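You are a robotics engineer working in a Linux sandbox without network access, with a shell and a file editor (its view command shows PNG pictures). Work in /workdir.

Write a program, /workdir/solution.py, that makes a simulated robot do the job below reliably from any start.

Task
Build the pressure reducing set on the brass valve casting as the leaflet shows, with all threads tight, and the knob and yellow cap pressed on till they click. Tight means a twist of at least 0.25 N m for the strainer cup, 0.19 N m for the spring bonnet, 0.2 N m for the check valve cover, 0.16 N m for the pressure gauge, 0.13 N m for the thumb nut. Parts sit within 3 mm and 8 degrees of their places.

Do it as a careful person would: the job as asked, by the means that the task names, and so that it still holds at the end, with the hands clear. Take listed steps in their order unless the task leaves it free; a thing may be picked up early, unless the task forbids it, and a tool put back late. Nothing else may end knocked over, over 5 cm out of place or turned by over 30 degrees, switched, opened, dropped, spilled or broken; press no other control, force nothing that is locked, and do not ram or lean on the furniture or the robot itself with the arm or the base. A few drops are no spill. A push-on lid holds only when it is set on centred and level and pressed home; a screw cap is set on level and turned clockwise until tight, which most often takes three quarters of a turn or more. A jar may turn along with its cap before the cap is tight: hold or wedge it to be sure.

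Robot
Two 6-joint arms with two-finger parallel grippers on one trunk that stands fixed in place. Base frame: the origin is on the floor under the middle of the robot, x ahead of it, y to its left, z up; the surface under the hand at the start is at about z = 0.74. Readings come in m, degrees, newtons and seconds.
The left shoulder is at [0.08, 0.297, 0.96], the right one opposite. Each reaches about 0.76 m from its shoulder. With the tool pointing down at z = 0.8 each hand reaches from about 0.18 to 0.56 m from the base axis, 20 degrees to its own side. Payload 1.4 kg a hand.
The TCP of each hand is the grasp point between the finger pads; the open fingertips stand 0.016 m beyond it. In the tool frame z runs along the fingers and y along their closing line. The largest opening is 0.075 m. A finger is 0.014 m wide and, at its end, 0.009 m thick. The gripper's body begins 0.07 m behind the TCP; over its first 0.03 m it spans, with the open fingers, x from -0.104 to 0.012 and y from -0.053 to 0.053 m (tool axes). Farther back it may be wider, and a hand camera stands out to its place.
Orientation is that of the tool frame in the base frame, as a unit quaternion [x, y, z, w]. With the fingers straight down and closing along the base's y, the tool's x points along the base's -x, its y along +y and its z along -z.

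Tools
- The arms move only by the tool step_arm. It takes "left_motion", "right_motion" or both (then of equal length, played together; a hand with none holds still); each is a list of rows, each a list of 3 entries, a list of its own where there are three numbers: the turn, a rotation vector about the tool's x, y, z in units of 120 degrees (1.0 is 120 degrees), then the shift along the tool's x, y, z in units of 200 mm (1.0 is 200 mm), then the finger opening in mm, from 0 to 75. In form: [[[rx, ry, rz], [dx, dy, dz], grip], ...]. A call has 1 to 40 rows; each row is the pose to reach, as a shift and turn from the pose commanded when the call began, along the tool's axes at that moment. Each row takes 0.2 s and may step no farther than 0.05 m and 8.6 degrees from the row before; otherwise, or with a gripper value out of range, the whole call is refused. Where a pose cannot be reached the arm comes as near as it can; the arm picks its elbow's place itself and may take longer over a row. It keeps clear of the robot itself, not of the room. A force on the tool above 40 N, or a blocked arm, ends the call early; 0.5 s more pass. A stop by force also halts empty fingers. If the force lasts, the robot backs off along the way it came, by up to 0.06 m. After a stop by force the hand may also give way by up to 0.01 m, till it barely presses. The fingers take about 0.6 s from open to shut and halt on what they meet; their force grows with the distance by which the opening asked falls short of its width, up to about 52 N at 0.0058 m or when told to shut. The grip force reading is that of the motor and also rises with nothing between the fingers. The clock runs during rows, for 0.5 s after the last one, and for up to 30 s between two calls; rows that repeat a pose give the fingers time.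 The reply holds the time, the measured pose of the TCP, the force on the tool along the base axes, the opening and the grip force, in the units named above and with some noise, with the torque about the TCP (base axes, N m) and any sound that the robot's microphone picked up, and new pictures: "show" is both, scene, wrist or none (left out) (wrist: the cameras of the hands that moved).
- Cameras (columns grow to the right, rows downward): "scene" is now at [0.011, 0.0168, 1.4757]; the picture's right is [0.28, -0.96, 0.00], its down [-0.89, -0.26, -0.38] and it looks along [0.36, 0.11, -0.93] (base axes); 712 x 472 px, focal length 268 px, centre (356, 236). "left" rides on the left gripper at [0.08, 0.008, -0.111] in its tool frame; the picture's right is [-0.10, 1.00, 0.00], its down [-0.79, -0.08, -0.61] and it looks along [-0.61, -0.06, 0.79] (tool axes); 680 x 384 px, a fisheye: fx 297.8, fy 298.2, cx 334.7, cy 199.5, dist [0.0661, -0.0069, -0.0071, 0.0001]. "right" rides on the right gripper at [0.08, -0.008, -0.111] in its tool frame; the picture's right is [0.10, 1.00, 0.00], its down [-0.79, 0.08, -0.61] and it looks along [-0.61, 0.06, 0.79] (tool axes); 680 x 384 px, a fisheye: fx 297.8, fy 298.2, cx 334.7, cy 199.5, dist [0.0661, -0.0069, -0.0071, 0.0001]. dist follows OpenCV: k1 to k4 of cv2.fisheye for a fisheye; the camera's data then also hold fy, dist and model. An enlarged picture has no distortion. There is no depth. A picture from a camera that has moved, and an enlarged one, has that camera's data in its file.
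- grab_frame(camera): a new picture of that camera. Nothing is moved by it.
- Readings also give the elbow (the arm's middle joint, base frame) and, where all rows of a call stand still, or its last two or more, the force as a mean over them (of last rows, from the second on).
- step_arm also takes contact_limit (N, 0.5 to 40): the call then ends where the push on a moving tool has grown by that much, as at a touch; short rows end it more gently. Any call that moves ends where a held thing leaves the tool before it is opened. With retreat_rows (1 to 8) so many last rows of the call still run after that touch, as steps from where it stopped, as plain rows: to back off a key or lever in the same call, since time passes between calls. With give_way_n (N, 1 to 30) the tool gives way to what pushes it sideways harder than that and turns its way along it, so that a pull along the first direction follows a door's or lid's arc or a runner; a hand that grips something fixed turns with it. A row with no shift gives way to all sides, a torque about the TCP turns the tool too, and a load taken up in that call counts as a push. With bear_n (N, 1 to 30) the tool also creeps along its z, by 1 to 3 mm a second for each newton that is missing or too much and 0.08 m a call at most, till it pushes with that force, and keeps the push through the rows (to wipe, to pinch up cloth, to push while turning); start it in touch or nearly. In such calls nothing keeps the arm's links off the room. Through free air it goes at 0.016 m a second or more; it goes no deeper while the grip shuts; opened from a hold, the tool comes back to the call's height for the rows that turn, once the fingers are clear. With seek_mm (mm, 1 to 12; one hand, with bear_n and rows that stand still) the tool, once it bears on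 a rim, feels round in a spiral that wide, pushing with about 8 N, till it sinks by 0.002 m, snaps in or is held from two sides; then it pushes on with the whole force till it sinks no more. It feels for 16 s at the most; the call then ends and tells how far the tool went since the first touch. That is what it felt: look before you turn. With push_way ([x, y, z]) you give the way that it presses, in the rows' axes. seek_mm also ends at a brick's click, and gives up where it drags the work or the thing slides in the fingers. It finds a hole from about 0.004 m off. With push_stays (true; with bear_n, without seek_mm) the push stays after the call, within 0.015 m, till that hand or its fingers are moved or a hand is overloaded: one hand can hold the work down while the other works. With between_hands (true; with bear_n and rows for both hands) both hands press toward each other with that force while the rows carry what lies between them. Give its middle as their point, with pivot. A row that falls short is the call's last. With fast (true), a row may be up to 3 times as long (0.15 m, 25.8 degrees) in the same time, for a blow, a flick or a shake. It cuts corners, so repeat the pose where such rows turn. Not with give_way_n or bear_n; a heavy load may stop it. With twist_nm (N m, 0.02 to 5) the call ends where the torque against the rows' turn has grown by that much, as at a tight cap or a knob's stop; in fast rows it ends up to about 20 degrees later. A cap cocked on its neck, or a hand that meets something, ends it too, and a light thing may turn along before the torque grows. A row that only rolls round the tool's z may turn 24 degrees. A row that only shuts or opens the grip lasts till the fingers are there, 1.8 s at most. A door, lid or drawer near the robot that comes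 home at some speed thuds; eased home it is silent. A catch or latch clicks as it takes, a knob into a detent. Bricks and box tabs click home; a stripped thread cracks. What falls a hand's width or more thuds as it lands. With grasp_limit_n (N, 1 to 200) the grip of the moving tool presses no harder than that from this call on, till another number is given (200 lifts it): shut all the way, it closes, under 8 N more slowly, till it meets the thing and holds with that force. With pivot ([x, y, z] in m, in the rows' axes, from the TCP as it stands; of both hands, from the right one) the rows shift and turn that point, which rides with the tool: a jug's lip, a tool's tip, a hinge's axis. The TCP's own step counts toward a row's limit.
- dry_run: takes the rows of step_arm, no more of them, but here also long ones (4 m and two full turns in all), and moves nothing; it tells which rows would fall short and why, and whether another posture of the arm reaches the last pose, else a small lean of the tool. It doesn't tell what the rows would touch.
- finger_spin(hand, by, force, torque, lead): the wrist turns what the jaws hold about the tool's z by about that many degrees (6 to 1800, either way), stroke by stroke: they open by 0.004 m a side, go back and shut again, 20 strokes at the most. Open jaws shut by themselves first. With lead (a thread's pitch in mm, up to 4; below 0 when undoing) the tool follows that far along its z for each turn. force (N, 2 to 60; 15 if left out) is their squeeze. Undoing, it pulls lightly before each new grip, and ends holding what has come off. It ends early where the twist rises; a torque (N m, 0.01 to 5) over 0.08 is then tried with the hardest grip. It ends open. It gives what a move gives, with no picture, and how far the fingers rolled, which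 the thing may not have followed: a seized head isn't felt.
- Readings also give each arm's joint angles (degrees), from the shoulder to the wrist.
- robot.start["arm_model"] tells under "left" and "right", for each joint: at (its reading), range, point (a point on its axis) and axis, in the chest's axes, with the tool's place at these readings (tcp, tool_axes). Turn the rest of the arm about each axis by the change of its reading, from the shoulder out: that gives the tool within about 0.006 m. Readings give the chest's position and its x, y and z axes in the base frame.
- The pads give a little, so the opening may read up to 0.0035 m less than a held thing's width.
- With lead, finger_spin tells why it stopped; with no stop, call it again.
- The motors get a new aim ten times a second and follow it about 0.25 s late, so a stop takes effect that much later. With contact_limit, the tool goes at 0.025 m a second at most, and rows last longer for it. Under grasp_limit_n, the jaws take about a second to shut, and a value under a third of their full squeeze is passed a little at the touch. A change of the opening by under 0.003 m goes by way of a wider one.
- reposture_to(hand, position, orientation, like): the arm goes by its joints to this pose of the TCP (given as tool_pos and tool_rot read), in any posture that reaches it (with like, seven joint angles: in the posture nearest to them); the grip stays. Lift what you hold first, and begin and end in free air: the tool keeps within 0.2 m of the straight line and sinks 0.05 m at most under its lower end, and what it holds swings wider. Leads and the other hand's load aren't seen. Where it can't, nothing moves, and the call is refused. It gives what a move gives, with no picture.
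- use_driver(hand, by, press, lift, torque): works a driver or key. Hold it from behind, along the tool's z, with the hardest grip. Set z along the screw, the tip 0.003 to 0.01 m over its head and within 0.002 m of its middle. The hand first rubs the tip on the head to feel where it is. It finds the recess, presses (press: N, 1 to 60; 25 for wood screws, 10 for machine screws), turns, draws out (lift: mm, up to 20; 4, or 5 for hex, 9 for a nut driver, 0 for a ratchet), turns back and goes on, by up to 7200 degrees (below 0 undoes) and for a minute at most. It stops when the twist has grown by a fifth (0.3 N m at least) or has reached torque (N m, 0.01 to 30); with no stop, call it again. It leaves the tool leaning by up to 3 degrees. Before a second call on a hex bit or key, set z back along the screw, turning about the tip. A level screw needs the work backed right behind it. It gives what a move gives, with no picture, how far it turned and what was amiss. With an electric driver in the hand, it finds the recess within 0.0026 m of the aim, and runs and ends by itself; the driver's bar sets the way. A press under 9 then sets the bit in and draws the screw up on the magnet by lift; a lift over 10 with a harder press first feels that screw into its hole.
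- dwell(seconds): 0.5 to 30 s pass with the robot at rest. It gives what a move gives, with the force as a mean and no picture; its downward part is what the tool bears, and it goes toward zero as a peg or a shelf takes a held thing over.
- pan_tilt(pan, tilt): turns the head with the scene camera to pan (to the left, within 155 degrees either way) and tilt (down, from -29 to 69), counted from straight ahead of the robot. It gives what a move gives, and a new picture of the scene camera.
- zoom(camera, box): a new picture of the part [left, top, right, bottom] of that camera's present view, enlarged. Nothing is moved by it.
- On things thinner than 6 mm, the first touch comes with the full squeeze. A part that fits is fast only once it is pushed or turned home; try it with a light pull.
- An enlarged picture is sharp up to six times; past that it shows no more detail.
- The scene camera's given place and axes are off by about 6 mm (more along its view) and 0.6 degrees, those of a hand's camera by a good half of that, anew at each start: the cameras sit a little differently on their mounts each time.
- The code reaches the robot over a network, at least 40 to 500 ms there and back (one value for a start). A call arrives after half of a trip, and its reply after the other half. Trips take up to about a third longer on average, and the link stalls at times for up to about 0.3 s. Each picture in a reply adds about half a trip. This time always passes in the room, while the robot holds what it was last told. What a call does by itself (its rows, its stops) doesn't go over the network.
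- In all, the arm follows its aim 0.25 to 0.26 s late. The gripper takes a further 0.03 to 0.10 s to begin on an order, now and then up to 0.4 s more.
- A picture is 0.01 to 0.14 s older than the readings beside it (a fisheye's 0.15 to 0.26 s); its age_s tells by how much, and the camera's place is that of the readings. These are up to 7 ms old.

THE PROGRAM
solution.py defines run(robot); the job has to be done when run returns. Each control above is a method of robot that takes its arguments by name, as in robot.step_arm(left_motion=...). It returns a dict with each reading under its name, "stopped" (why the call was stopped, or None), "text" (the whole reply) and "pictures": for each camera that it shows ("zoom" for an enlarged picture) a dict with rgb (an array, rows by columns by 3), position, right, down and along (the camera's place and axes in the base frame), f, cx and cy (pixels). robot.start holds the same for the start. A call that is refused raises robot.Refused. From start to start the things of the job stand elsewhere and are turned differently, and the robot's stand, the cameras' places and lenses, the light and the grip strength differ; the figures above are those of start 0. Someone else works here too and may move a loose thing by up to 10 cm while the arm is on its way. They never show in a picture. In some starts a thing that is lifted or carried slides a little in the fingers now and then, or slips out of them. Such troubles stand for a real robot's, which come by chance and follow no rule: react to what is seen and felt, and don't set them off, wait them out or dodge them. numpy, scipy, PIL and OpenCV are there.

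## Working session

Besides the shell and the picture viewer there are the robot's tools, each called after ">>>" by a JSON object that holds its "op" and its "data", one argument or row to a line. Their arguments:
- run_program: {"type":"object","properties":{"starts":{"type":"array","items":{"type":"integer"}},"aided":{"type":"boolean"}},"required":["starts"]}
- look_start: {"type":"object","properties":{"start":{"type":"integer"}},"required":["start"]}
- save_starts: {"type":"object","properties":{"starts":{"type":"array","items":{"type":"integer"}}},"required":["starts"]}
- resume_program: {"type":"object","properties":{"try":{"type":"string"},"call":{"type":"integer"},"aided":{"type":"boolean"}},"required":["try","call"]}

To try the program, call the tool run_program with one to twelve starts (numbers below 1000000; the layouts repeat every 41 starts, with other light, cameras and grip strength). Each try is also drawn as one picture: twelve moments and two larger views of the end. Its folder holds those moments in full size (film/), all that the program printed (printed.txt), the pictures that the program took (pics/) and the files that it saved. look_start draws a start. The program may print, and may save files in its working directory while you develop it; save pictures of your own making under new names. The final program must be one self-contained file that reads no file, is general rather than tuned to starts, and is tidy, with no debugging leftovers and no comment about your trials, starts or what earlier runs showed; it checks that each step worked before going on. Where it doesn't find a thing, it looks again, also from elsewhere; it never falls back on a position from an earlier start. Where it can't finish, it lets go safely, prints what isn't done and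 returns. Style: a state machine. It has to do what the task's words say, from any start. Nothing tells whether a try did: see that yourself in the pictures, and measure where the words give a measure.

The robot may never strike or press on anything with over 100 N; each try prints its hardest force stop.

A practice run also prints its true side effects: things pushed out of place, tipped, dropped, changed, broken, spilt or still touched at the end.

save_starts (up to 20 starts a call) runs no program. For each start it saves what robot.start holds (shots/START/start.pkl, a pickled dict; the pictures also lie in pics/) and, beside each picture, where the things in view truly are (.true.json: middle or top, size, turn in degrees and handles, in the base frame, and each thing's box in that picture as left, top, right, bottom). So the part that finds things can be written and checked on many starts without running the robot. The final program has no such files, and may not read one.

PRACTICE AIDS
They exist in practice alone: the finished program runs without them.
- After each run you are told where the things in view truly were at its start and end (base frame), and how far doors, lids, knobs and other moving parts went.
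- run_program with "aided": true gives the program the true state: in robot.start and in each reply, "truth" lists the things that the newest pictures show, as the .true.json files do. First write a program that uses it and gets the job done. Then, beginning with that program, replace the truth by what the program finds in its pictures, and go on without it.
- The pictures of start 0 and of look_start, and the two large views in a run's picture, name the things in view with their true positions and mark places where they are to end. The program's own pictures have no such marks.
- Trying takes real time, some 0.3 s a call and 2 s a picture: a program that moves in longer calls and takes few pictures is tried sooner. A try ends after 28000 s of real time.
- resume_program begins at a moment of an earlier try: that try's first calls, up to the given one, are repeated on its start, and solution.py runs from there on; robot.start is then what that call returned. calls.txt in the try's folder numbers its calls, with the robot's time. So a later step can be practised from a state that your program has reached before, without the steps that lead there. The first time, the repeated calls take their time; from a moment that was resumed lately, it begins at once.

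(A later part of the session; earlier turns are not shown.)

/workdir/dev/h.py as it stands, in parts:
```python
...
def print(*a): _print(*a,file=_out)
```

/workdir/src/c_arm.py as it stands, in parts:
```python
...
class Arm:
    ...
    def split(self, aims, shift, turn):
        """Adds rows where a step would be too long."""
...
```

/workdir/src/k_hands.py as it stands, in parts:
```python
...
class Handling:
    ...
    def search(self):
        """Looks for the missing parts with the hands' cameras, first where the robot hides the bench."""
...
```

```bash
cd /workdir; cat src/l_fit.py src/m_job.py; cat build.py
```

```text
# ---------------------------------------------------------------- fitting parts to the casting

class Fitting:
    """Sets a part in its place with the right hand, and makes it fast."""

    def __init__(self, hands, kind):
        self.hands, self.rig, self.scene = hands, hands.rig, hands.scene
        self.arm, self.kind, self.site = hands.right, kind, Site(hands.scene, kind)
        self.R = self.offset = self.yaw = self.on = self.back = None
        self.engaged = self.fast = False

    def plan(self, held, width):
        self.hands.make_way("right", self.site.at(0))
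        cost, self.yaw, self.on, self.back = self.site.plan(held, width)
        if not np.isfinite(cost):
            raise Trouble(f"there is no room to fit the {self.kind.name}")
        self.R, self.offset = self.site.turn_for(held, self.yaw), held.p

    def pose(self, z, turn=0.0):
        """The tool's pose with the part's foot at this height."""
        R = rot_z(turn) @ self.R
        return self.site.at(z) - R @ self.offset, R

    def foot(self):
        p, R = self.arm.pose
        return (p + R @ self.offset)[2] - TABLE_Z

    def look(self):
        """Finds the hand, the part in it and the port anew."""
        hands = self.hands
        wide = self.rig.hand_view("right")[0]
        if hands.look_at_held() < 0.15:
            raise Trouble(f"the {self.kind.name} does not lie right in the fingers")
        self.scene.look_at_casting(self.arm, wide, self.site.at(self.kind.mouth), [hands.carried()])
        self.R, self.offset = self.site.turn_for(hands.held, self.yaw), hands.held.p

    def run(self):
        self.plan(self.hands.held, self.hands.width)
        for _ in range(3):
            self.hands.travel(self.arm, *self.pose(self.site.top + 16 * MM))
            aimed = self.pose(0)[0]
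            self.look()
            if norm(self.pose(0)[0] - aimed) > 10 * MM:
                self.plan(self.hands.held, self.hands.width)
            elif self.enter() and self.fasten():
                return self.let_go()
            else:
                self.arm.relax()
                self.hands.rise(self.arm, max(self.site.top + 16 * MM - self.foot(), 0))
        raise Trouble(f"the {self.kind.name} did not go in")

    # ---- setting in

    def line_up(self, z, lead):
        """Comes down to just above a height, with the part over the port's middle."""
        for _ in range(3):
            for above in np.arange(lead, 1.9 * MM, -2.5 * MM):
                self.arm.creep(self.arm.solve_near(*self.pose(z + above)))
            if norm((self.arm.pose[0] - self.pose(z)[0])[:2]) < 1.1 * MM:
                break

    def sink(self, z):
        """Lowers the part in stages too short to press hard; tells whether it got there."""
        while self.foot() > z + 2 * MM:
            was = self.foot()
            goal = max(z - 1 * MM, was - 9 * MM)
            self.arm.move(*self.pose(goal), step=0.003)
            if was - self.foot() < 0.45 * (was - goal):
                return False
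        return True

    def entered(self):
        self.hands.check_hold(self.arm)
        return self.foot() < self.kind.start + min(0.4 * (self.kind.mouth - self.kind.start), 3 * MM)

    def enter(self):
        kind, top = self.kind, self.site.top
        self.arm.clicked = False
        self.line_up(top, 9.5 * MM)
        if top > kind.mouth + 10 * MM and self.sink(kind.mouth + 10 * MM):
            self.line_up(kind.mouth, 7 * MM)
        self.sink(kind.start)
        if not self.entered():
            self.arm.stay(3, bear_n=8, seek_mm=8)
        return self.entered() or self.arm.clicked or (kind.fix == "screw" and self.foot() < kind.mouth - 2.5 * MM)

    def let_go(self):
        kind, arm = self.kind, self.arm
        arm.relax()
        if not kind.fix and self.foot() < kind.start - 2 * MM:
            p, R = arm.pose
            arm.creep(arm.solve(p + UP * (kind.start - self.foot()), R))
        self.hands.release(self.hands.width + 7, TABLE_Z + max(kind.start + kind.height, self.site.top))

    # ---- making fast

    def fasten(self):
        self.engaged = True
        self.fast = {"screw": self.screw, "click": self.press, None: lambda: True}[self.kind.fix]()
        self.engaged = self.fast
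        return self.fast

    def press(self):
        for force in (9, 15, 22, 28):
            if not self.arm.clicked:
                self.arm.stay(6, bear_n=force)
        return self.arm.clicked

    def turned(self):
        turn = azimuth((self.arm.pose[1] @ self.R.T)[:, 0])
        middle = (self.on + self.back) / 2
        return middle + wrap(turn - middle)

    def stroke(self, last, z, step, **options):
        """Turns the tool about the port; gives the clockwise turn made and whether it was stopped."""
        first = self.turned()
        turns = np.linspace(first, last, int(abs(last - first) / step) + 2)[1:]
        reply = self.arm.play_path([self.arm.solve(*self.pose(z, turn)) for turn in turns], **options)
        return first - self.turned(), bool(reply["stopped"])

    def regrip(self, turn, z):
        self.arm.stay(grip=self.hands.width + 8)
        self.stroke(turn, z, 16 * DEG, fast=True)
        self.arm.approach(*self.pose(z, turn), 1.0 * MM)
        self.arm.stay(grip=0, grasp_limit_n=FIRM)
        self.hands.check_hold(self.arm)

    def screw(self):
        """Turns the part down its thread and tightens it; undoes it again where it jams early."""
        kind, total, jams = self.kind, 0.0, 0
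        full = (kind.start - kind.seat) / kind.pitch * 2 * np.pi
        while total < full + 600 * DEG:
            z = max(kind.start - kind.pitch * total / (2 * np.pi), kind.seat)
            if self.turned() - self.on < 22 * DEG:
                self.regrip(self.back, z)
            left = full - 50 * DEG - total
            end = self.on if left < 15 * DEG else max(self.on, self.turned() - left)
            pace = dict(step=7.5 * DEG, twist_nm=0.24)
            if total < 90 * DEG:
                pace.update(bear_n=4)
            elif -150 * DEG < left < 15 * DEG:
                pace.update(step=2 * DEG, twist_nm=0.17, bear_n=60 * kind.torque)
            made, stopped = self.stroke(end, z, **pace)
            total += made
            if stopped and left - made < 200 * DEG and self.tighten(z):
                return True
            jams = jams + 1 if made < 10 * DEG else 0
            if jams > 2:
                self.unscrew(total + 180 * DEG, z)
                return False
        raise Trouble(f"the {kind.name} turns without getting tight")

    def unscrew(self, angle, z):
        while angle > 0:
            if self.back - self.turned() < 22 * DEG:
                self.regrip(self.on, z)
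            made = -self.stroke(self.back, z, 7.5 * DEG)[0]
            if made < 5 * DEG:
                raise Trouble(f"the {self.kind.name} is jammed")
            angle, z = angle - made, min(z + self.kind.pitch * made / (2 * np.pi), self.kind.start)

    def tighten(self, z):
        """Twists by small steps, bearing down so that the casting stays put, till the torque is there."""
        arm, torque, readings = self.arm, self.kind.torque, []
        if self.turned() - self.on < 25 * DEG:
            self.regrip(self.back, z)
        arm.stay(6, bear_n=90 * torque)
        while len(readings) < 22 and (len(readings) < 3 or np.mean(readings[-2:]) < torque + 0.25):
            arm.twist(1.5 * DEG, bear_n=90 * torque)
            readings.append(arm.torque[2])
        arm.relax()
        return np.mean(readings[-3:]) > torque + 0.12

    # ---- checking

    def inspect(self):
        """With the empty hand above the port: the part as it sits there, and how well the picture bears that out."""
        arm, kind, site = self.arm, self.kind, self.site
        arm.stay(grip=OPEN)
        wide = self.rig.hand_view("right")[0]
        self.scene.look_at_casting(arm, wide, site.at(kind.mouth), [site.part(kind.seat)])
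        view = self.rig.hand_zoom("right", site.part(kind.seat).middle, site.part(0).size + 15 * MM)
        others = [self.scene.casting, *self.scene.built(), *fingers_at(*arm.pose, arm.width)]
        return max((refine(site.part(z), [view], np.array([0.4, 0.4, 2]) * MM, [0.03, 0.03, 0.05], (1.5, 1, 0.6), others)
                    for z in np.arange(kind.seat, kind.mouth + 2 * MM, 3 * MM)), key=lambda fit: fit[1])


# ---------------------------------------------------------------- the job

class Job:
    """The state machine: each state does one step and gives the state that follows."""

    SETBACKS, HANDLINGS = 7, 14

    def __init__(self, robot):
        self.robot, self.rig = robot, Rig(robot)
        self.scene = self.hands = self.fitting = None
        self.todo, self.uncalibrated = list(KINDS.values()), list(SIDE)
        self.setbacks = self.handlings = self.slides = 0

    def run(self):
        state = self.set_up
        while state:
            try:
                state = state()
            except (Trouble, self.robot.Refused) as trouble:
                state = self.after(state, trouble)
        print("Not done: " + ", ".join(kind.name for kind in self.todo) if self.todo else "The set is built.")

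    def after(self, state, trouble):
        print(f"Setback in {state.__name__}: {trouble}")
        self.setbacks += 1
        if state == self.finish or self.setbacks > self.SETBACKS + 2:
            return None
        return self.finish if self.setbacks > self.SETBACKS else self.set_up if state == self.set_up else self.recover

    def set_up(self):
        views = self.rig.head_views()
        self.scene = Scene(self.rig)
        self.hands = Handling(self.rig, self.scene)
        self.scene.survey(*views)
        while self.uncalibrated:
            self.rig.calibrate(self.uncalibrated[0])
            del self.uncalibrated[0]
        self.hands.search()
        return self.choose

    def choose(self):
        if not self.todo:
            return self.finish
        if not self.scene.fitted and self.slides < 2 and self.scene.casting_shift() is not None:
            return self.place_casting
        return self.fetch if self.todo[0].name in self.scene.loose else self.find

    def place_casting(self):
        scene, shift = self.scene, self.scene.casting_shift()
        scene.reserved = [Solid(CASTING, scene.casting.p + shift, scene.casting.R)]
        for name in scene.in_the_way(shift)[:1]:
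            self.count_handling()
            self.hands.transfer(KINDS[name])
            return self.choose
        scene.reserved, self.slides = [], 2
        self.hands.slide_casting(shift)
        self.hands.survey()
        return self.choose

    def find(self):
        self.hands.survey()
        self.hands.search()
        if self.todo[0].name not in self.scene.loose:
            raise Trouble(f"the {self.todo[0].name} was not found")
        return self.choose

    def count_handling(self):
        self.handlings += 1
        if self.handlings > self.HANDLINGS:
            raise Trouble(f"the {self.todo[0].name} was handled often, to no avail")

    def fetch(self):
        kind = self.todo[0]
        self.count_handling()
        grasp = self.hands.final_grasp(kind)
        if grasp:
            return self.fit if self.hands.pick(kind, grasp, FIRM) else self.choose
        self.hands.transfer(kind)
        return self.choose

    def fit(self):
        self.fitting = Fitting(self.hands, self.todo[0])
        self.fitting.run()
        return self.check

    def check(self):
        kind = self.todo[0]
        part, share = self.fitting.inspect()
        self.scene.fitted[kind.name] = Solid(kind.shape, [kind.port, 0, kind.seat], rot_z(np.pi))
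        del self.todo[0]
        self.hands.spurned.clear()
        self.fitting, self.setbacks, self.handlings = None, 0, 0
        return self.choose

    def make_safe(self):
        """Leaves both hands empty and raised."""
        hands, fitting = self.hands, self.fitting
        if hands.held:
            hands.check_hold(hands.arm)
        if hands.held and fitting and fitting.engaged:
            fitting.let_go()
        for arm in self.rig.arms.values():
            if arm.pose[0][2] < 0.92:
                arm.relax()
                if not hands.holds(arm) and arm.grip < arm.width:
                    arm.stay(grip=arm.width + 8)
                hands.rise(arm, 0.93 - arm.pose[0][2])
        if hands.held:
            hands.put_down()

    def recover(self):
        self.make_safe()
        self.fitting = None
        return self.find

    def finish(self):
        if self.hands and self.scene.casting:
            self.make_safe()
            for hand in SIDE:
                self.hands.retire(hand)


def run(robot):
    Job(robot).run()
"""build.py [dev files...]: src/* (+ dev additions) -> solution.py"""
import glob,sys
parts=sorted(glob.glob('/workdir/src/[a-z]_*.py'))+sys.argv[1:]
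open('/workdir/solution.py','w').write(''.join(open(f).read() for f in parts))
compile(open('/workdir/solution.py').read(),'solution.py','exec')
```

```bash
cd /workdir; cat dev/y.py dev/h.py dev/z.py; cat dev/rp.py; cat dev/s4.py dev/sum.py
```

```text
# ---- dev logging wrappers (never changes what the program decides, but for skipping a part that fails)
import resource
def T_of(job,name,cam='right'):
    R=job.robot; t=R.truth.get(name); return t
def wrapm(cls,name,after=None,before=None):
    f=getattr(cls,name)
    def g(self,*a,**k):
        c=before(self,*a,**k) if before else None
        r=f(self,*a,**k)
        if after:
            try: after(self,r,c,*a,**k)
            except Exception: print('LOGERR',traceback.format_exc()[-400:])
        return r
    g.__name__=name; setattr(cls,name,g)
JOB=None; LASTV={}; REC=[]
def rec(tag,**k):
    """keeps the last wide+zoom poses (pictures are in pics/ by call number) and the scene"""
    S=JOB.scene; ps=lambda s:s and (s.p,s.R)
    REC.append(dict(tag=tag,n=JOB.robot.n,views=dict(LASTV),casting=ps(S.casting),fitted=list(S.fitted),loose={n:ps(s) for n,s in S.loose.items()},board=(S.board.centre,S.board.yaw),leaflet=ps(S.leaflet),
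                    arms={h:(*a.pose,a.width) for h,a in JOB.rig.arms.items()},truth={o['name']:o for o in JOB.robot.last.get('truth') or []},alltruth=dict(JOB.robot.truth),**k))
    pickle.dump(REC,open('REC.pkl','wb'))
def _v(key,v): LASTV[key+'0']=LASTV.get(key); LASTV[key]=(JOB.robot.npic,v.p,v.R)
wrapm(Rig,'hand_view',lambda s,r,c,*a,**k:(_v('wide',r[0]),LASTV.__setitem__('mat',r[1])))
wrapm(Rig,'hand_zoom',lambda s,r,c,*a,**k:_v('zoom',r))
Q=[]
for _n in ('confirm','search','follow'): wrapm(Evidence,_n,lambda s,r,c,*a,_n=_n,**k:Q.append(f'{_n[0]}{r.quality:.2f}'))
SH=[]; _refine=refine
def refine(*a,**k): r=_refine(*a,**k); SH.append(round(float(r[1]),2)); return r
def clr(*a,**k): Q.clear(); SH.clear()
def off_of():
    return at_height(JOB.scene.casting.p-JOB.robot.truth['valve casting']['centre'],0) if 'valve casting' in JOB.robot.truth else np.zeros(3)
def a_survey(s,r,c,*a):
    print(f'SURVEY t {JOB.robot.t:.0f} missing',[k.name for k in s.missing()],'casting',s.casting.p[:2]*1000,f'{azimuth(s.casting.R[:,0])/DEG:.0f} sh {SH[0]}','tilted',{n:round(angle_between(p.axis,UP)/DEG) for n,p in s.loose.items() if p.axis[2]<.999},f'mem {resource.getrusage(0).ru_maxrss/1000:.0f}'); rec('survey')
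wrapm(Scene,'survey',a_survey,clr)
wrapm(Scene,'look_round',lambda s,r,c,arm,pt:(print('  scan',arm.hand,pt[:2],[k.name for k in s.missing()]),rec('scan',point=pt)))
_look_at=Scene.look_at
def look_at(self,arm,kind):
    clr(); was=self.loose[kind.name]
    try: return _look_at(self,arm,kind)
    finally:
        f=self.loose.get(kind.name); t=JOB.robot.truth.get(kind.name,{})
        print(f'  look {arm.hand[0]} {kind.name} mat {LASTV["mat"]:d}',*Q[:4],SH,'moved',f and (f.middle-was.middle)*1000,'tilt',f and round(angle_between(f.axis,UP)/DEG),t.get('tilt'),f'n {JOB.robot.n}'); rec('look',kind=kind.name,hand=arm.hand,was=(was.p,was.R))
Scene.look_at=look_at
_lac=Scene.look_at_casting
def look_at_casting(self,arm,wide,point,others):
    clr(); was=self.casting
    try: return _lac(self,arm,wide,point,others)
    finally:
        print(f'    port mat {LASTV["mat"]:d}',*Q,SH,'moved',(self.casting.at(was.local(point))-point)[:2]*1000,f'{wrap(azimuth(self.casting.R[:,0])-azimuth(was.R[:,0]))/DEG:.1f}'); rec('port',point=point,was=(was.p,was.R),kind=JOB.todo[0].name)
Scene.look_at_casting=look_at_casting
wrapm(Handling,'pick',lambda s,r,c,kind,g,force:print(f'  pick {g.arm.hand[0]} {kind.name} F{force} c {g.cost:.1f} lean {g.lean/DEG:.0f} at',g.p[:2],f'w {g.width:.0f}/{g.arm.width:.1f} ok {r} t {JOB.robot.t:.0f}'))
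wrapm(Handling,'put_down',lambda s,r,c:print('  put',s.scene.loose[s.kind.name].p,'q',s.quarters))
wrapm(Handling,'slide_casting',lambda s,r,c,shift:print('  slid',shift*1000,(s.scene.casting.p-c)*1000),lambda s,shift:s.scene.casting.p.copy())
wrapm(Handling,'look_at_held',lambda s,r,c:(print('    held',SH,'d',(s.held.p-s.taken.p)*1000,'axis',s.held.axis[:2]/DEG),rec('held',kind=s.kind.name,held=(s.held.p,s.held.R),taken=(s.taken.p,s.taken.R))),clr)
def where(F): p,R=F.arm.pose; return ((p+R@F.offset-F.site.at(0))*1000).round(1)
wrapm(Fitting,'plan',lambda F,r,c,*a:print(f'    yaw {F.yaw/DEG:.0f} span {F.on/DEG:.0f} {F.back/DEG:.0f} d {norm((F.site.at(0)-base_of("right"))[:2])*1000:.0f}'))
TR=[]
wrapm(Fitting,'line_up',lambda F,r,c,*a:TR.append(f'L{where(F)}'))
wrapm(Fitting,'sink',lambda F,r,c,*a:TR.append(f'S{where(F)}'))
def a_enter(F,r,c): print('    enter',r,*TR,f'E{where(F)}' if 'mean force' in str(F.arm.reply.keys()) and F.arm.aim is None else '',f'start {F.kind.start*1000:.0f}',f'n {JOB.robot.n}'); TR.clear()
wrapm(Fitting,'enter',a_enter)
wrapm(Fitting,'stroke',lambda F,r,c,*a,**k:None if k.get('fast') else TR.append(f"{r[0]/DEG:.0f}{'!' if r[1] else ''}"))
wrapm(Arm,'twist',lambda A,r,c,*a,**k:TR.append(f'{A.torque[2]*100:.0f}'))
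wrapm(Fitting,'tighten',lambda F,r,c,*a:TR.append(f']{r}'),lambda F,*a:TR.append('['))
_fasten=Fitting.fasten
def fasten(F):
    try: return _fasten(F)
    finally:
        if F.kind.fix: print('    fasten',F.fast,*TR,where(F),f'F {F.arm.force[2]:.0f}')
        TR.clear()
Fitting.fasten=fasten
def true_seat(kind):
    R=JOB.robot; t={o['name']:o for o in R.last.get('truth') or []}.get(kind.name); c=R.truth.get('valve casting')
    if not t or not c: return None
    d=(np.array(t['centre'])-c['centre']-kind.port*heading(c['yaw']*DEG))[:2]*1000
    return d,(t['foot_top_z'][0]-.74-kind.seat)*1000,t['tilt']
def a_inspect(F,r,c):
    so=r[0]; t=true_seat(F.kind); bad=t and ((F.kind.round and norm(t[0])>4) or abs(t[1])>2 or (t[2]>5 and not(F.kind.either_way and t[2]>175)))
    print(f'    SEEN dz {(so.p[2]-TABLE_Z-F.kind.seat)*1000:.1f} tilt {angle_between(so.axis,UP)/DEG:.0f} sh {r[1]:.2f}','TRUE',t and f'{t[0]} dz {t[1]:.0f} tilt {t[2]}','BAD' if bad else '',f't {JOB.robot.t:.0f} n {JOB.robot.n}'); rec('check',kind=F.kind.name,true=t)
wrapm(Fitting,'inspect',a_inspect)
_choose=Job.choose
def choose(self):
    if self.todo and getattr(self,'cur',None)!=self.todo[0].name:
        self.cur=self.todo[0].name; print(f'== {self.cur} t {self.robot.t:.0f}'); stash(self.robot,self,self.cur) if STASH else None
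    if self.todo and self.todo[0].name==STOP_AT: return self.finish
    return _choose(self)
Job.choose=choose
_after=Job.after
def after(self,state,trouble):
    print('!!',state.__name__,str(trouble)[:200],f't {self.robot.t:.0f} n {self.robot.n}',self.robot.truth.get(self.todo[0].name) if self.todo else ''); TR and print('    tr',*TR); TR.clear()
    if SKIP and self.setbacks>=SKIP and state!=self.set_up and self.todo and self.setbacks<SKIP+3:
        print('SKIPPED',self.todo[0].name); del self.todo[0]; self.setbacks=self.handlings=0; self.hands.spurned.clear(); self.skips=getattr(self,'skips',0)+1
        if self.skips>3: self.todo=[]
        self.scene.missing=lambda S=self.scene:[k for k in self.todo if k.name not in S.loose]
        return self.recover if self.todo else self.finish
    return _after(self,state,trouble)
Job.after=after
def guard(f):
    def g(self):
        try: return f(self)
        except (Trouble,self.robot.Refused): raise
        except Exception as e: print('CRASH',traceback.format_exc()[-1500:]); raise Trouble('crash '+repr(e))
    g.__name__=f.__name__; return g
for _n in ('set_up','choose','place_casting','find','fetch','fit','check','recover','finish'): setattr(Job,_n,guard(getattr(Job,_n)))
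import fcntl,ctypes
_sv=Scene.survey
def survey(self,*a):
    with open('/workdir/tmp/lock','w') as L:
        fcntl.flock(L,fcntl.LOCK_EX)
        try: return _sv(self,*a)
        finally: ctypes.CDLL('libc.so.6').malloc_trim(0)
Scene.survey=survey
SKIP,STOP_AT,STASH=3,None,False
def run(robot):
    global JOB
    robot=Counted(robot); JOB=Job(robot); robot.rig=JOB.rig; JOB.run(); print(f'END t {robot.t:.0f} cpu {time.process_time():.0f}')


# ---- dev harness
import pickle, time, sys, io, os, json, traceback
np.set_printoptions(precision=2,suppress=True,linewidth=220)
class Counted:
    def __init__(self,robot,n=0): self.__dict__.update(r=robot,n=n,start=robot.start,Refused=robot.Refused,last=robot.start,t=robot.start.get('t',0),truth={},f=open('CALLS.pkl','wb'),rig=None,npic=0)
    def __getattr__(self,k):
        f=getattr(self.r,k)
        def g(**kw):
            rep=f(**kw); self.n+=1; self.last=rep; self.t=rep.get('t',self.t)
            if rep.get('pictures'): self.npic=self.n
            for o in rep.get('truth') or []: self.truth[o['name']]=o
            pickle.dump((self.n,k,kw,{a:b for a,b in rep.items() if a!='pictures'},{h:a.aim for h,a in self.rig.arms.items()} if self.rig else None),self.f); self.f.flush()
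            return rep
        return g
class _P(pickle.Pickler):
    def persistent_id(self,o):
        if isinstance(o,(int,float,str,tuple,list,dict,np.ndarray)): return None
        if isinstance(o,Counted): return 'robot'
        if isinstance(o,type) and globals().get(o.__name__) is o: return 'class:'+o.__name__
        if 'KINDS' in globals():
            for k,v in KINDS.items():
                if o is v: return 'kind:'+k
                if o is v.shape: return 'shape:'+k
            if o is CASTING: return 'class:CASTING'
class _U(pickle.Unpickler):
    def persistent_load(self,k): return self.robot if k=='robot' else (KINDS[k[5:]] if k.startswith('kind:') else SHAPES[k[6:]] if k.startswith('shape:') else globals()[k[6:]])
    def find_class(self,m,n):
        return globals()[n] if n in globals() and isinstance(globals()[n],type) else super().find_class(m,n)
def stash(robot,obj,tag=''):
    with open(f'st_{robot.n}.pkl','wb') as f: _P(f).dump(obj)
    print(f'[stash {robot.n} t={robot.t:.0f} {tag}]')
def unstash(robot,folder,n):
    with open(f'/workdir/runs/{folder}/st_{n}.pkl','rb') as f:
        u=_U(f); u.robot=robot; robot.n=n; return u.load()
def keep(name,v):
    cv2.imwrite(name+'.png',v.rgb[:,:,::-1])
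    json.dump(dict(position=v.p.tolist(),right=v.R[:,0].tolist(),down=v.R[:,1].tolist(),along=v.R[:,2].tolist(),f=v.f[0],fy=v.f[1],cx=v.centre[0],cy=v.centre[1],**({} if v.dist is None else dict(dist=v.dist.tolist(),model='fisheye'))),open(name+'.json','w'))
START=int(os.getcwd().split('start')[-1]) if 'start' in os.getcwd() else int(os.environ.get('START',1))
_out=open('OUT.txt','w',buffering=1); _print=print
def print(*a): _print(*a,file=_out)

"""replay helpers"""
exec(open('/workdir/dev/calls.py').read())
@lru_cache(maxsize=None)
def picmap(folder):
    ns=[n for n,k,*_ in calls(folder) if k in('grab_frame','zoom','pan_tilt')]
    fs=sorted((f for f in glob.glob(f'/workdir/runs/{folder}/pics/*.png') if not os.path.basename(f).startswith('000')),key=lambda f:int(os.path.basename(f).split('_')[0]))
    assert abs(len(ns)-len(fs))<2,(len(ns),len(fs)); return dict(zip(ns,fs))
def recs(folder): return pickle.load(open(f'/workdir/runs/{folder}/REC.pkl','rb'))
def view_of(folder,r,key):
    n,p,R=r['views'][key]; return load(picmap(folder)[n]).posed(p,R)
def fitted_of(r):
    c=Solid(CASTING,*r['casting']); return c,{n:Solid(SHAPES[n],[KINDS[n].port,0,KINDS[n].seat],rot_z(np.pi)).carried(c.p,c.R) for n in r['fitted']}
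def draw(v,*solids,others=(),colours=((255,0,255),(255,255,0),(0,255,255),(255,80,0)),sp=2*MM):
    im=v.rgb.copy()
    for s,c in zip(solids,itertools.cycle(colours)):
        for u in np.clip(v.project(s.edges(v.p,sp,others)[0]),-99,9999): cv2.circle(im,(int(u[0]*16),int(u[1]*16)),14,c,-1,cv2.LINE_AA,4)
    return im
def label(im,t): cv2.putText(im,t,(3,16),0,0.55,(255,255,0),2); return im
def fit(im,w=450,h=254): return cv2.resize(im,(w,h),interpolation=cv2.INTER_AREA)
class FakeArm:
    def __init__(s,hand,p,R,w): s.hand,s.pose,s.width=hand,(p,R),w
class FakeRig:
    def __init__(s,f,r): s.f,s.r=f,r
    def hand_view(s,*a): return view_of(s.f,s.r,'wide'),True
    def hand_zoom(s,*a): return view_of(s.f,s.r,'zoom')
def scene_of(f,r):
    S=object.__new__(Scene); S.rig=FakeRig(f,r); S.board=Board(*r['board']); S.casting=Solid(CASTING,*r['casting']); S.leaflet=r['leaflet'] and Solid(LEAFLET,*r['leaflet'])
    S.fitted={n:Solid(SHAPES[n],[KINDS[n].port,0,KINDS[n].seat],rot_z(np.pi)) for n in r['fitted']}; S.loose={n:Solid(SHAPES[n],*v) for n,v in r['loose'].items()}
    S.pegs=[p.carried(S.board.centre,rot_z(S.board.yaw)) for p in PEGS]; S.reserved=[]; return S
def head_sets(folder):
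    """[(n, wide, tiles)] for each head survey of a run, with the corrected head pose"""
    pm=picmap(folder); ns=sorted(pm); out=[]; corr=None
    for i,n in enumerate(ns):
        if pm[n].endswith('scene.png') and i+12<len(ns):
            V=[load(pm[m]) for m in ns[i:i+13]]
            if corr is None: corr=fit_board(V[1:])
            V=[v.posed(v.p+UP*corr[1],corr[2]@v.R) for v in V]; yield ns[i+12],V[0],V[1:]
exec(open("/workdir/dev/s3.py").read().split("\nif __name__")[0])
def blocked(self,Q): return np.array([placed(HAND_BULK,*forward(self.hand,q)[:2])[:,0].min()<0.115 for q in Q])
Arm.blocked=blocked
for n in map(int,sys.argv[1:]):
    rig,S=scene(n); t=time.time(); sh=S.casting_shift()
    print(n,'shift',sh is not None and (sh*1000,S.in_the_way(sh)),f'{time.time()-t:.1f}')
    if sh is not None: S.casting=Solid(CASTING,S.casting.p+sh,S.casting.R)
    H=Handling(rig,S); L=[]
    for name,k in KINDS.items():
        if name not in S.loose: continue
        t=time.time(); g=H.final_grasp(k); p=None if g else H.plan_transfer(k,S.terrain(name))
        if not(g or p): L.append(str([(o.name,bool(H.plan_transfer(o,S.terrain(o.name)))) for o in H.hemming(k)]))
        site=Site(S,k); c=site.plan(site.best_hold(),fitting_holds(k)[1])
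        L.append(name.split()[-1][:4]+':'+('F' if g else f'{p[0].arm.hand[0]}{p[1]}({p[0].cost:.0f})' if p else 'NONE')+(f'/{c[0]:.0f}' if c[0]>5 else '')+(f'[{(c[3]-c[2])/DEG:.0f}]' if k.fix=='screw' else '')+(f' T{time.time()-t:.0f}' if time.time()-t>3 else ''))
        del S.loose[name]; S.fitted[name]=Solid(k.shape,[k.port,0,k.seat],rot_z(np.pi))
    print('    ',*L,flush=True)
"""sum.py run [starts]: per part, the lines of note"""
import sys,glob,re
run=sys.argv[1]; W=int(__import__('os').environ.get('W',170))
for d in sorted(glob.glob(f'/workdir/runs/{run}_start*'),key=lambda d:int(d.split('start')[-1])):
    s=d.split('start')[-1]
    if sys.argv[2:] and s not in sys.argv[2:]: continue
    L=open(d+'/OUT.txt').read().replace('np.float64','').split('\n'); print('####',s,L[-2],'|',L[-3][:150]); part=''; last=None
    for l in L:
        if l.startswith('=='): part=l[3:].split(' t ')[0]
        if re.search(r'^!!|BAD|SKIPPED|CRASH|LOGERR|enter False|fasten False',l):
            l=re.sub(r"\{'name.*'centre': (\[.*?\]).*'tilt': (\d+).*",r'\1 \2',l); l=re.sub(r'\s+',' ',l)
            key=re.sub(r'[\d.]+','',l)
            if key!=last: print(f' {part.split()[-1] if part else ""}:',l[:W])
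            last=key
```

```bash
cd /workdir; grep -n -A14 '== pressure gauge' runs/026_start16/OUT.txt | cut -c1-190; python3 - <<'E'
import glob,re,collections
D=collections.defaultdict(list)
for f in glob.glob('runs/02[3-6]_*/OUT.txt'):
    k=None
    for l in open(f):
        if l.startswith('=='): k=l[3:].split(' t ')[0]
        m=re.search(r'SEEN dz (\S+) tilt (\S+) sh (\S+)',l)
        if m: D[k].append((*map(float,m.groups()),'BAD' in l))
for k,v in D.items():
    g=[x for x in v if not x[3]]
    print(k,len(g),'dz',min(x[0] for x in g),max(x[0] for x in g),'tilt',max(x[1] for x in g),'sh',sorted(x[2] for x in g)[:3],'BAD',[x[:3] for x in v if x[3]])
E
cat dev/s3.py | head -40; cat dev/calls.py
```

```text
163:== pressure gauge t 1286
164-  look r pressure gauge mat 1 c0.35 s0.35 [0.48] moved [-0.88  0.45  0.09] tilt 180 180 n 993
165-!! fetch the fingers did not close on the pressure gauge as they should t 1302 n 999 {'name': 'pressure gauge', 'centre': [0.303, -0.114, 0.761], 'size': [0.04, 0.04, 0.042], 'yaw': -106
166-Setback in fetch: the fingers did not close on the pressure gauge as they should
167-!! find the casting was not found t 1320 n 1020 {'name': 'pressure gauge', 'centre': [0.303, -0.114, 0.761], 'size': [0.04, 0.04, 0.042], 'yaw': -106.0, 'tilt': 180, 'foot_top_z': [0.74,
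168-Setback in find: the casting was not found
169-!! find the casting was not found t 1334 n 1037 {'name': 'pressure gauge', 'centre': [0.303, -0.114, 0.761], 'size': [0.04, 0.04, 0.042], 'yaw': -106.0, 'tilt': 180, 'foot_top_z': [0.74,
170-Setback in find: the casting was not found
171-!! find the casting was not found t 1348 n 1054 {'name': 'pressure gauge', 'centre': [0.303, -0.114, 0.761], 'size': [0.04, 0.04, 0.042], 'yaw': -106.0, 'tilt': 180, 'foot_top_z': [0.74,
172-SKIPPED pressure gauge
173-!! find the casting was not found t 1363 n 1071 {'name': 'stop lever', 'centre': [0.3, 0.174, 0.766], 'size': [0.065, 0.017, 0.012], 'yaw': -90.0, 'tilt': 0, 'foot_top_z': [0.76, 0.772]}
174-Setback in find: the casting was not found
175-!! find the casting was not found t 1377 n 1088 {'name': 'stop lever', 'centre': [0.3, 0.174, 0.766], 'size': [0.065, 0.017, 0.012], 'yaw': -90.0, 'tilt': 0, 'foot_top_z': [0.76, 0.772]}
176-Setback in find: the casting was not found
177-!! find the casting was not found t 1392 n 1105 {'name': 'stop lever', 'centre': [0.3, 0.174, 0.766], 'size': [0.065, 0.017, 0.012], 'yaw': -90.0, 'tilt': 0, 'foot_top_z': [0.76, 0.772]}
cup seal 14 dz -0.6 1.2 tilt 1.0 sh [0.84, 0.86, 0.86] BAD []
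strainer mesh 14 dz -2.4 3.2 tilt 3.0 sh [0.6, 0.77, 0.78] BAD []
strainer cup 12 dz -1.0 1.9 tilt 1.0 sh [0.38, 0.72, 0.78] BAD []
reducer cartridge 9 dz -0.5 1.0 tilt 1.0 sh [0.87, 0.88, 0.89] BAD []
diaphragm 9 dz 0.2 1.6 tilt 1.0 sh [0.85, 0.88, 0.89] BAD [(9.1, 1.0, 0.59)]
slip ring 10 dz -0.2 1.6 tilt 1.0 sh [0.89, 0.9, 0.91] BAD []
coil spring 9 dz -2.5 -0.7 tilt 3.0 sh [0.57, 0.63, 0.65] BAD []
spring plate 8 dz -1.0 0.9 tilt 1.0 sh [0.88, 0.89, 0.89] BAD [(-0.2, 0.0, 0.19)]
spring bonnet 10 dz 0.7 1.4 tilt 0.0 sh [0.82, 0.82, 0.83] BAD []
setting knob 9 dz -0.4 1.0 tilt 0.0 sh [0.86, 0.88, 0.9] BAD []
fibre washer 10 dz -0.4 1.3 tilt 1.0 sh [0.91, 0.92, 0.92] BAD []
check valve 9 dz -0.9 1.9 tilt 1.0 sh [0.68, 0.87, 0.92] BAD []
check valve cover 8 dz -1.7 0.4 tilt 2.0 sh [0.66, 0.69, 0.77] BAD []
test point cap 8 dz 1.2 2.5 tilt 1.0 sh [0.8, 0.83, 0.84] BAD []
pressure gauge 4 dz 0.1 0.6 tilt 0.0 sh [0.91, 0.94, 0.94] BAD []
stop lever 4 dz -1.9 0.1 tilt 1.0 sh [0.82, 0.85, 0.86] BAD []
thumb nut 3 dz 0.2 0.8 tilt 2.0 sh [0.81, 0.84, 0.84] BAD []
exec(open("/workdir/dev/s1.py").read().split("if __name__")[0])
def scene(n):
    rig,w,T=stub(n); S=Scene(rig); f=f'/workdir/tmp/sc{n}.pkl'
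    if not os.path.exists(f):
        S.survey(w,T); pickle.dump(((S.casting.p,S.casting.R),(S.leaflet.p,S.leaflet.R),{k:(v.p,v.R) for k,v in S.loose.items()}),open(f,'wb'))
    c,l,L=pickle.load(open(f,'rb')); S.casting=Solid(CASTING,*c); S.add_leaflet(Solid(LEAFLET,*l)); S.loose={k:Solid(SHAPES[k],*v) for k,v in L.items()}
    return rig,S
if __name__=='__main__':
  for n in map(int,sys.argv[1:]):
    rig,S=scene(n); c0=S.casting
    print(n,'casting',c0.p[:2]*1000,round(azimuth(c0.R[:,0])/DEG),'reach',norm((c0.at(np.outer([-113,122],[MM,0,0]))-base_of('right'))[:,:2])*1000)
    for L in (0,.045,.095):
        S.casting=c0; sh=S.casting_shift(L) if L else np.zeros(3)
        if sh is None: continue
        way=S.in_the_way(sh); S.casting=Solid(CASTING,c0.p+sh,c0.R); out=[]; loose=S.loose; S.loose={}; S.fitted={}
        for name,k in KINDS.items():
            if k.fix=='screw' or not k.round:
                site=Site(S,k); c=site.plan(site.best_hold(),fitting_holds(k)[1]); out.append(name.split()[-1][:4]+f':{c[0]:.1f}'+(f'[{(c[3]-c[2])/DEG:.0f}]' if k.fix=='screw' else ''))
            S.fitted[name]=Solid(k.shape,[k.port,0,k.seat],rot_z(np.pi))
        S.loose=loose; S.fitted={}; print('    ',sh[:2]*1000,way,*out,flush=True)
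exec(open('/workdir/dev/dl.py').read())
def calls(folder):
    out=[]
    with open(f'/workdir/runs/{folder}/CALLS.pkl','rb') as f:
        while True:
            try: out.append(pickle.load(f))
            except EOFError: return out
def q_of(r,h): return inverse(h,np.array(r[h+'_tool_pos']),from_quaternion(r[h+'_tool_rot']))
def steps(folder,h):
    """(n, kind, q0, aim0, aim1, q1, reply, kw) for moves with known aims"""
    C=calls(folder); q=None; out=[]
    for i,(n,k,kw,r,aims) in enumerate(C):
        if h+'_tool_pos' not in r: continue
        q1=q_of(r,h); mine=kw.get('hand')==h or h+'_motion' in kw
        if mine and q is not None and aims and i+1<len(C) and C[i+1][4][h] is not None: out.append((n,k,q,aims[h],C[i+1][4][h],q1,r,kw))
        q=q1
    return out
```

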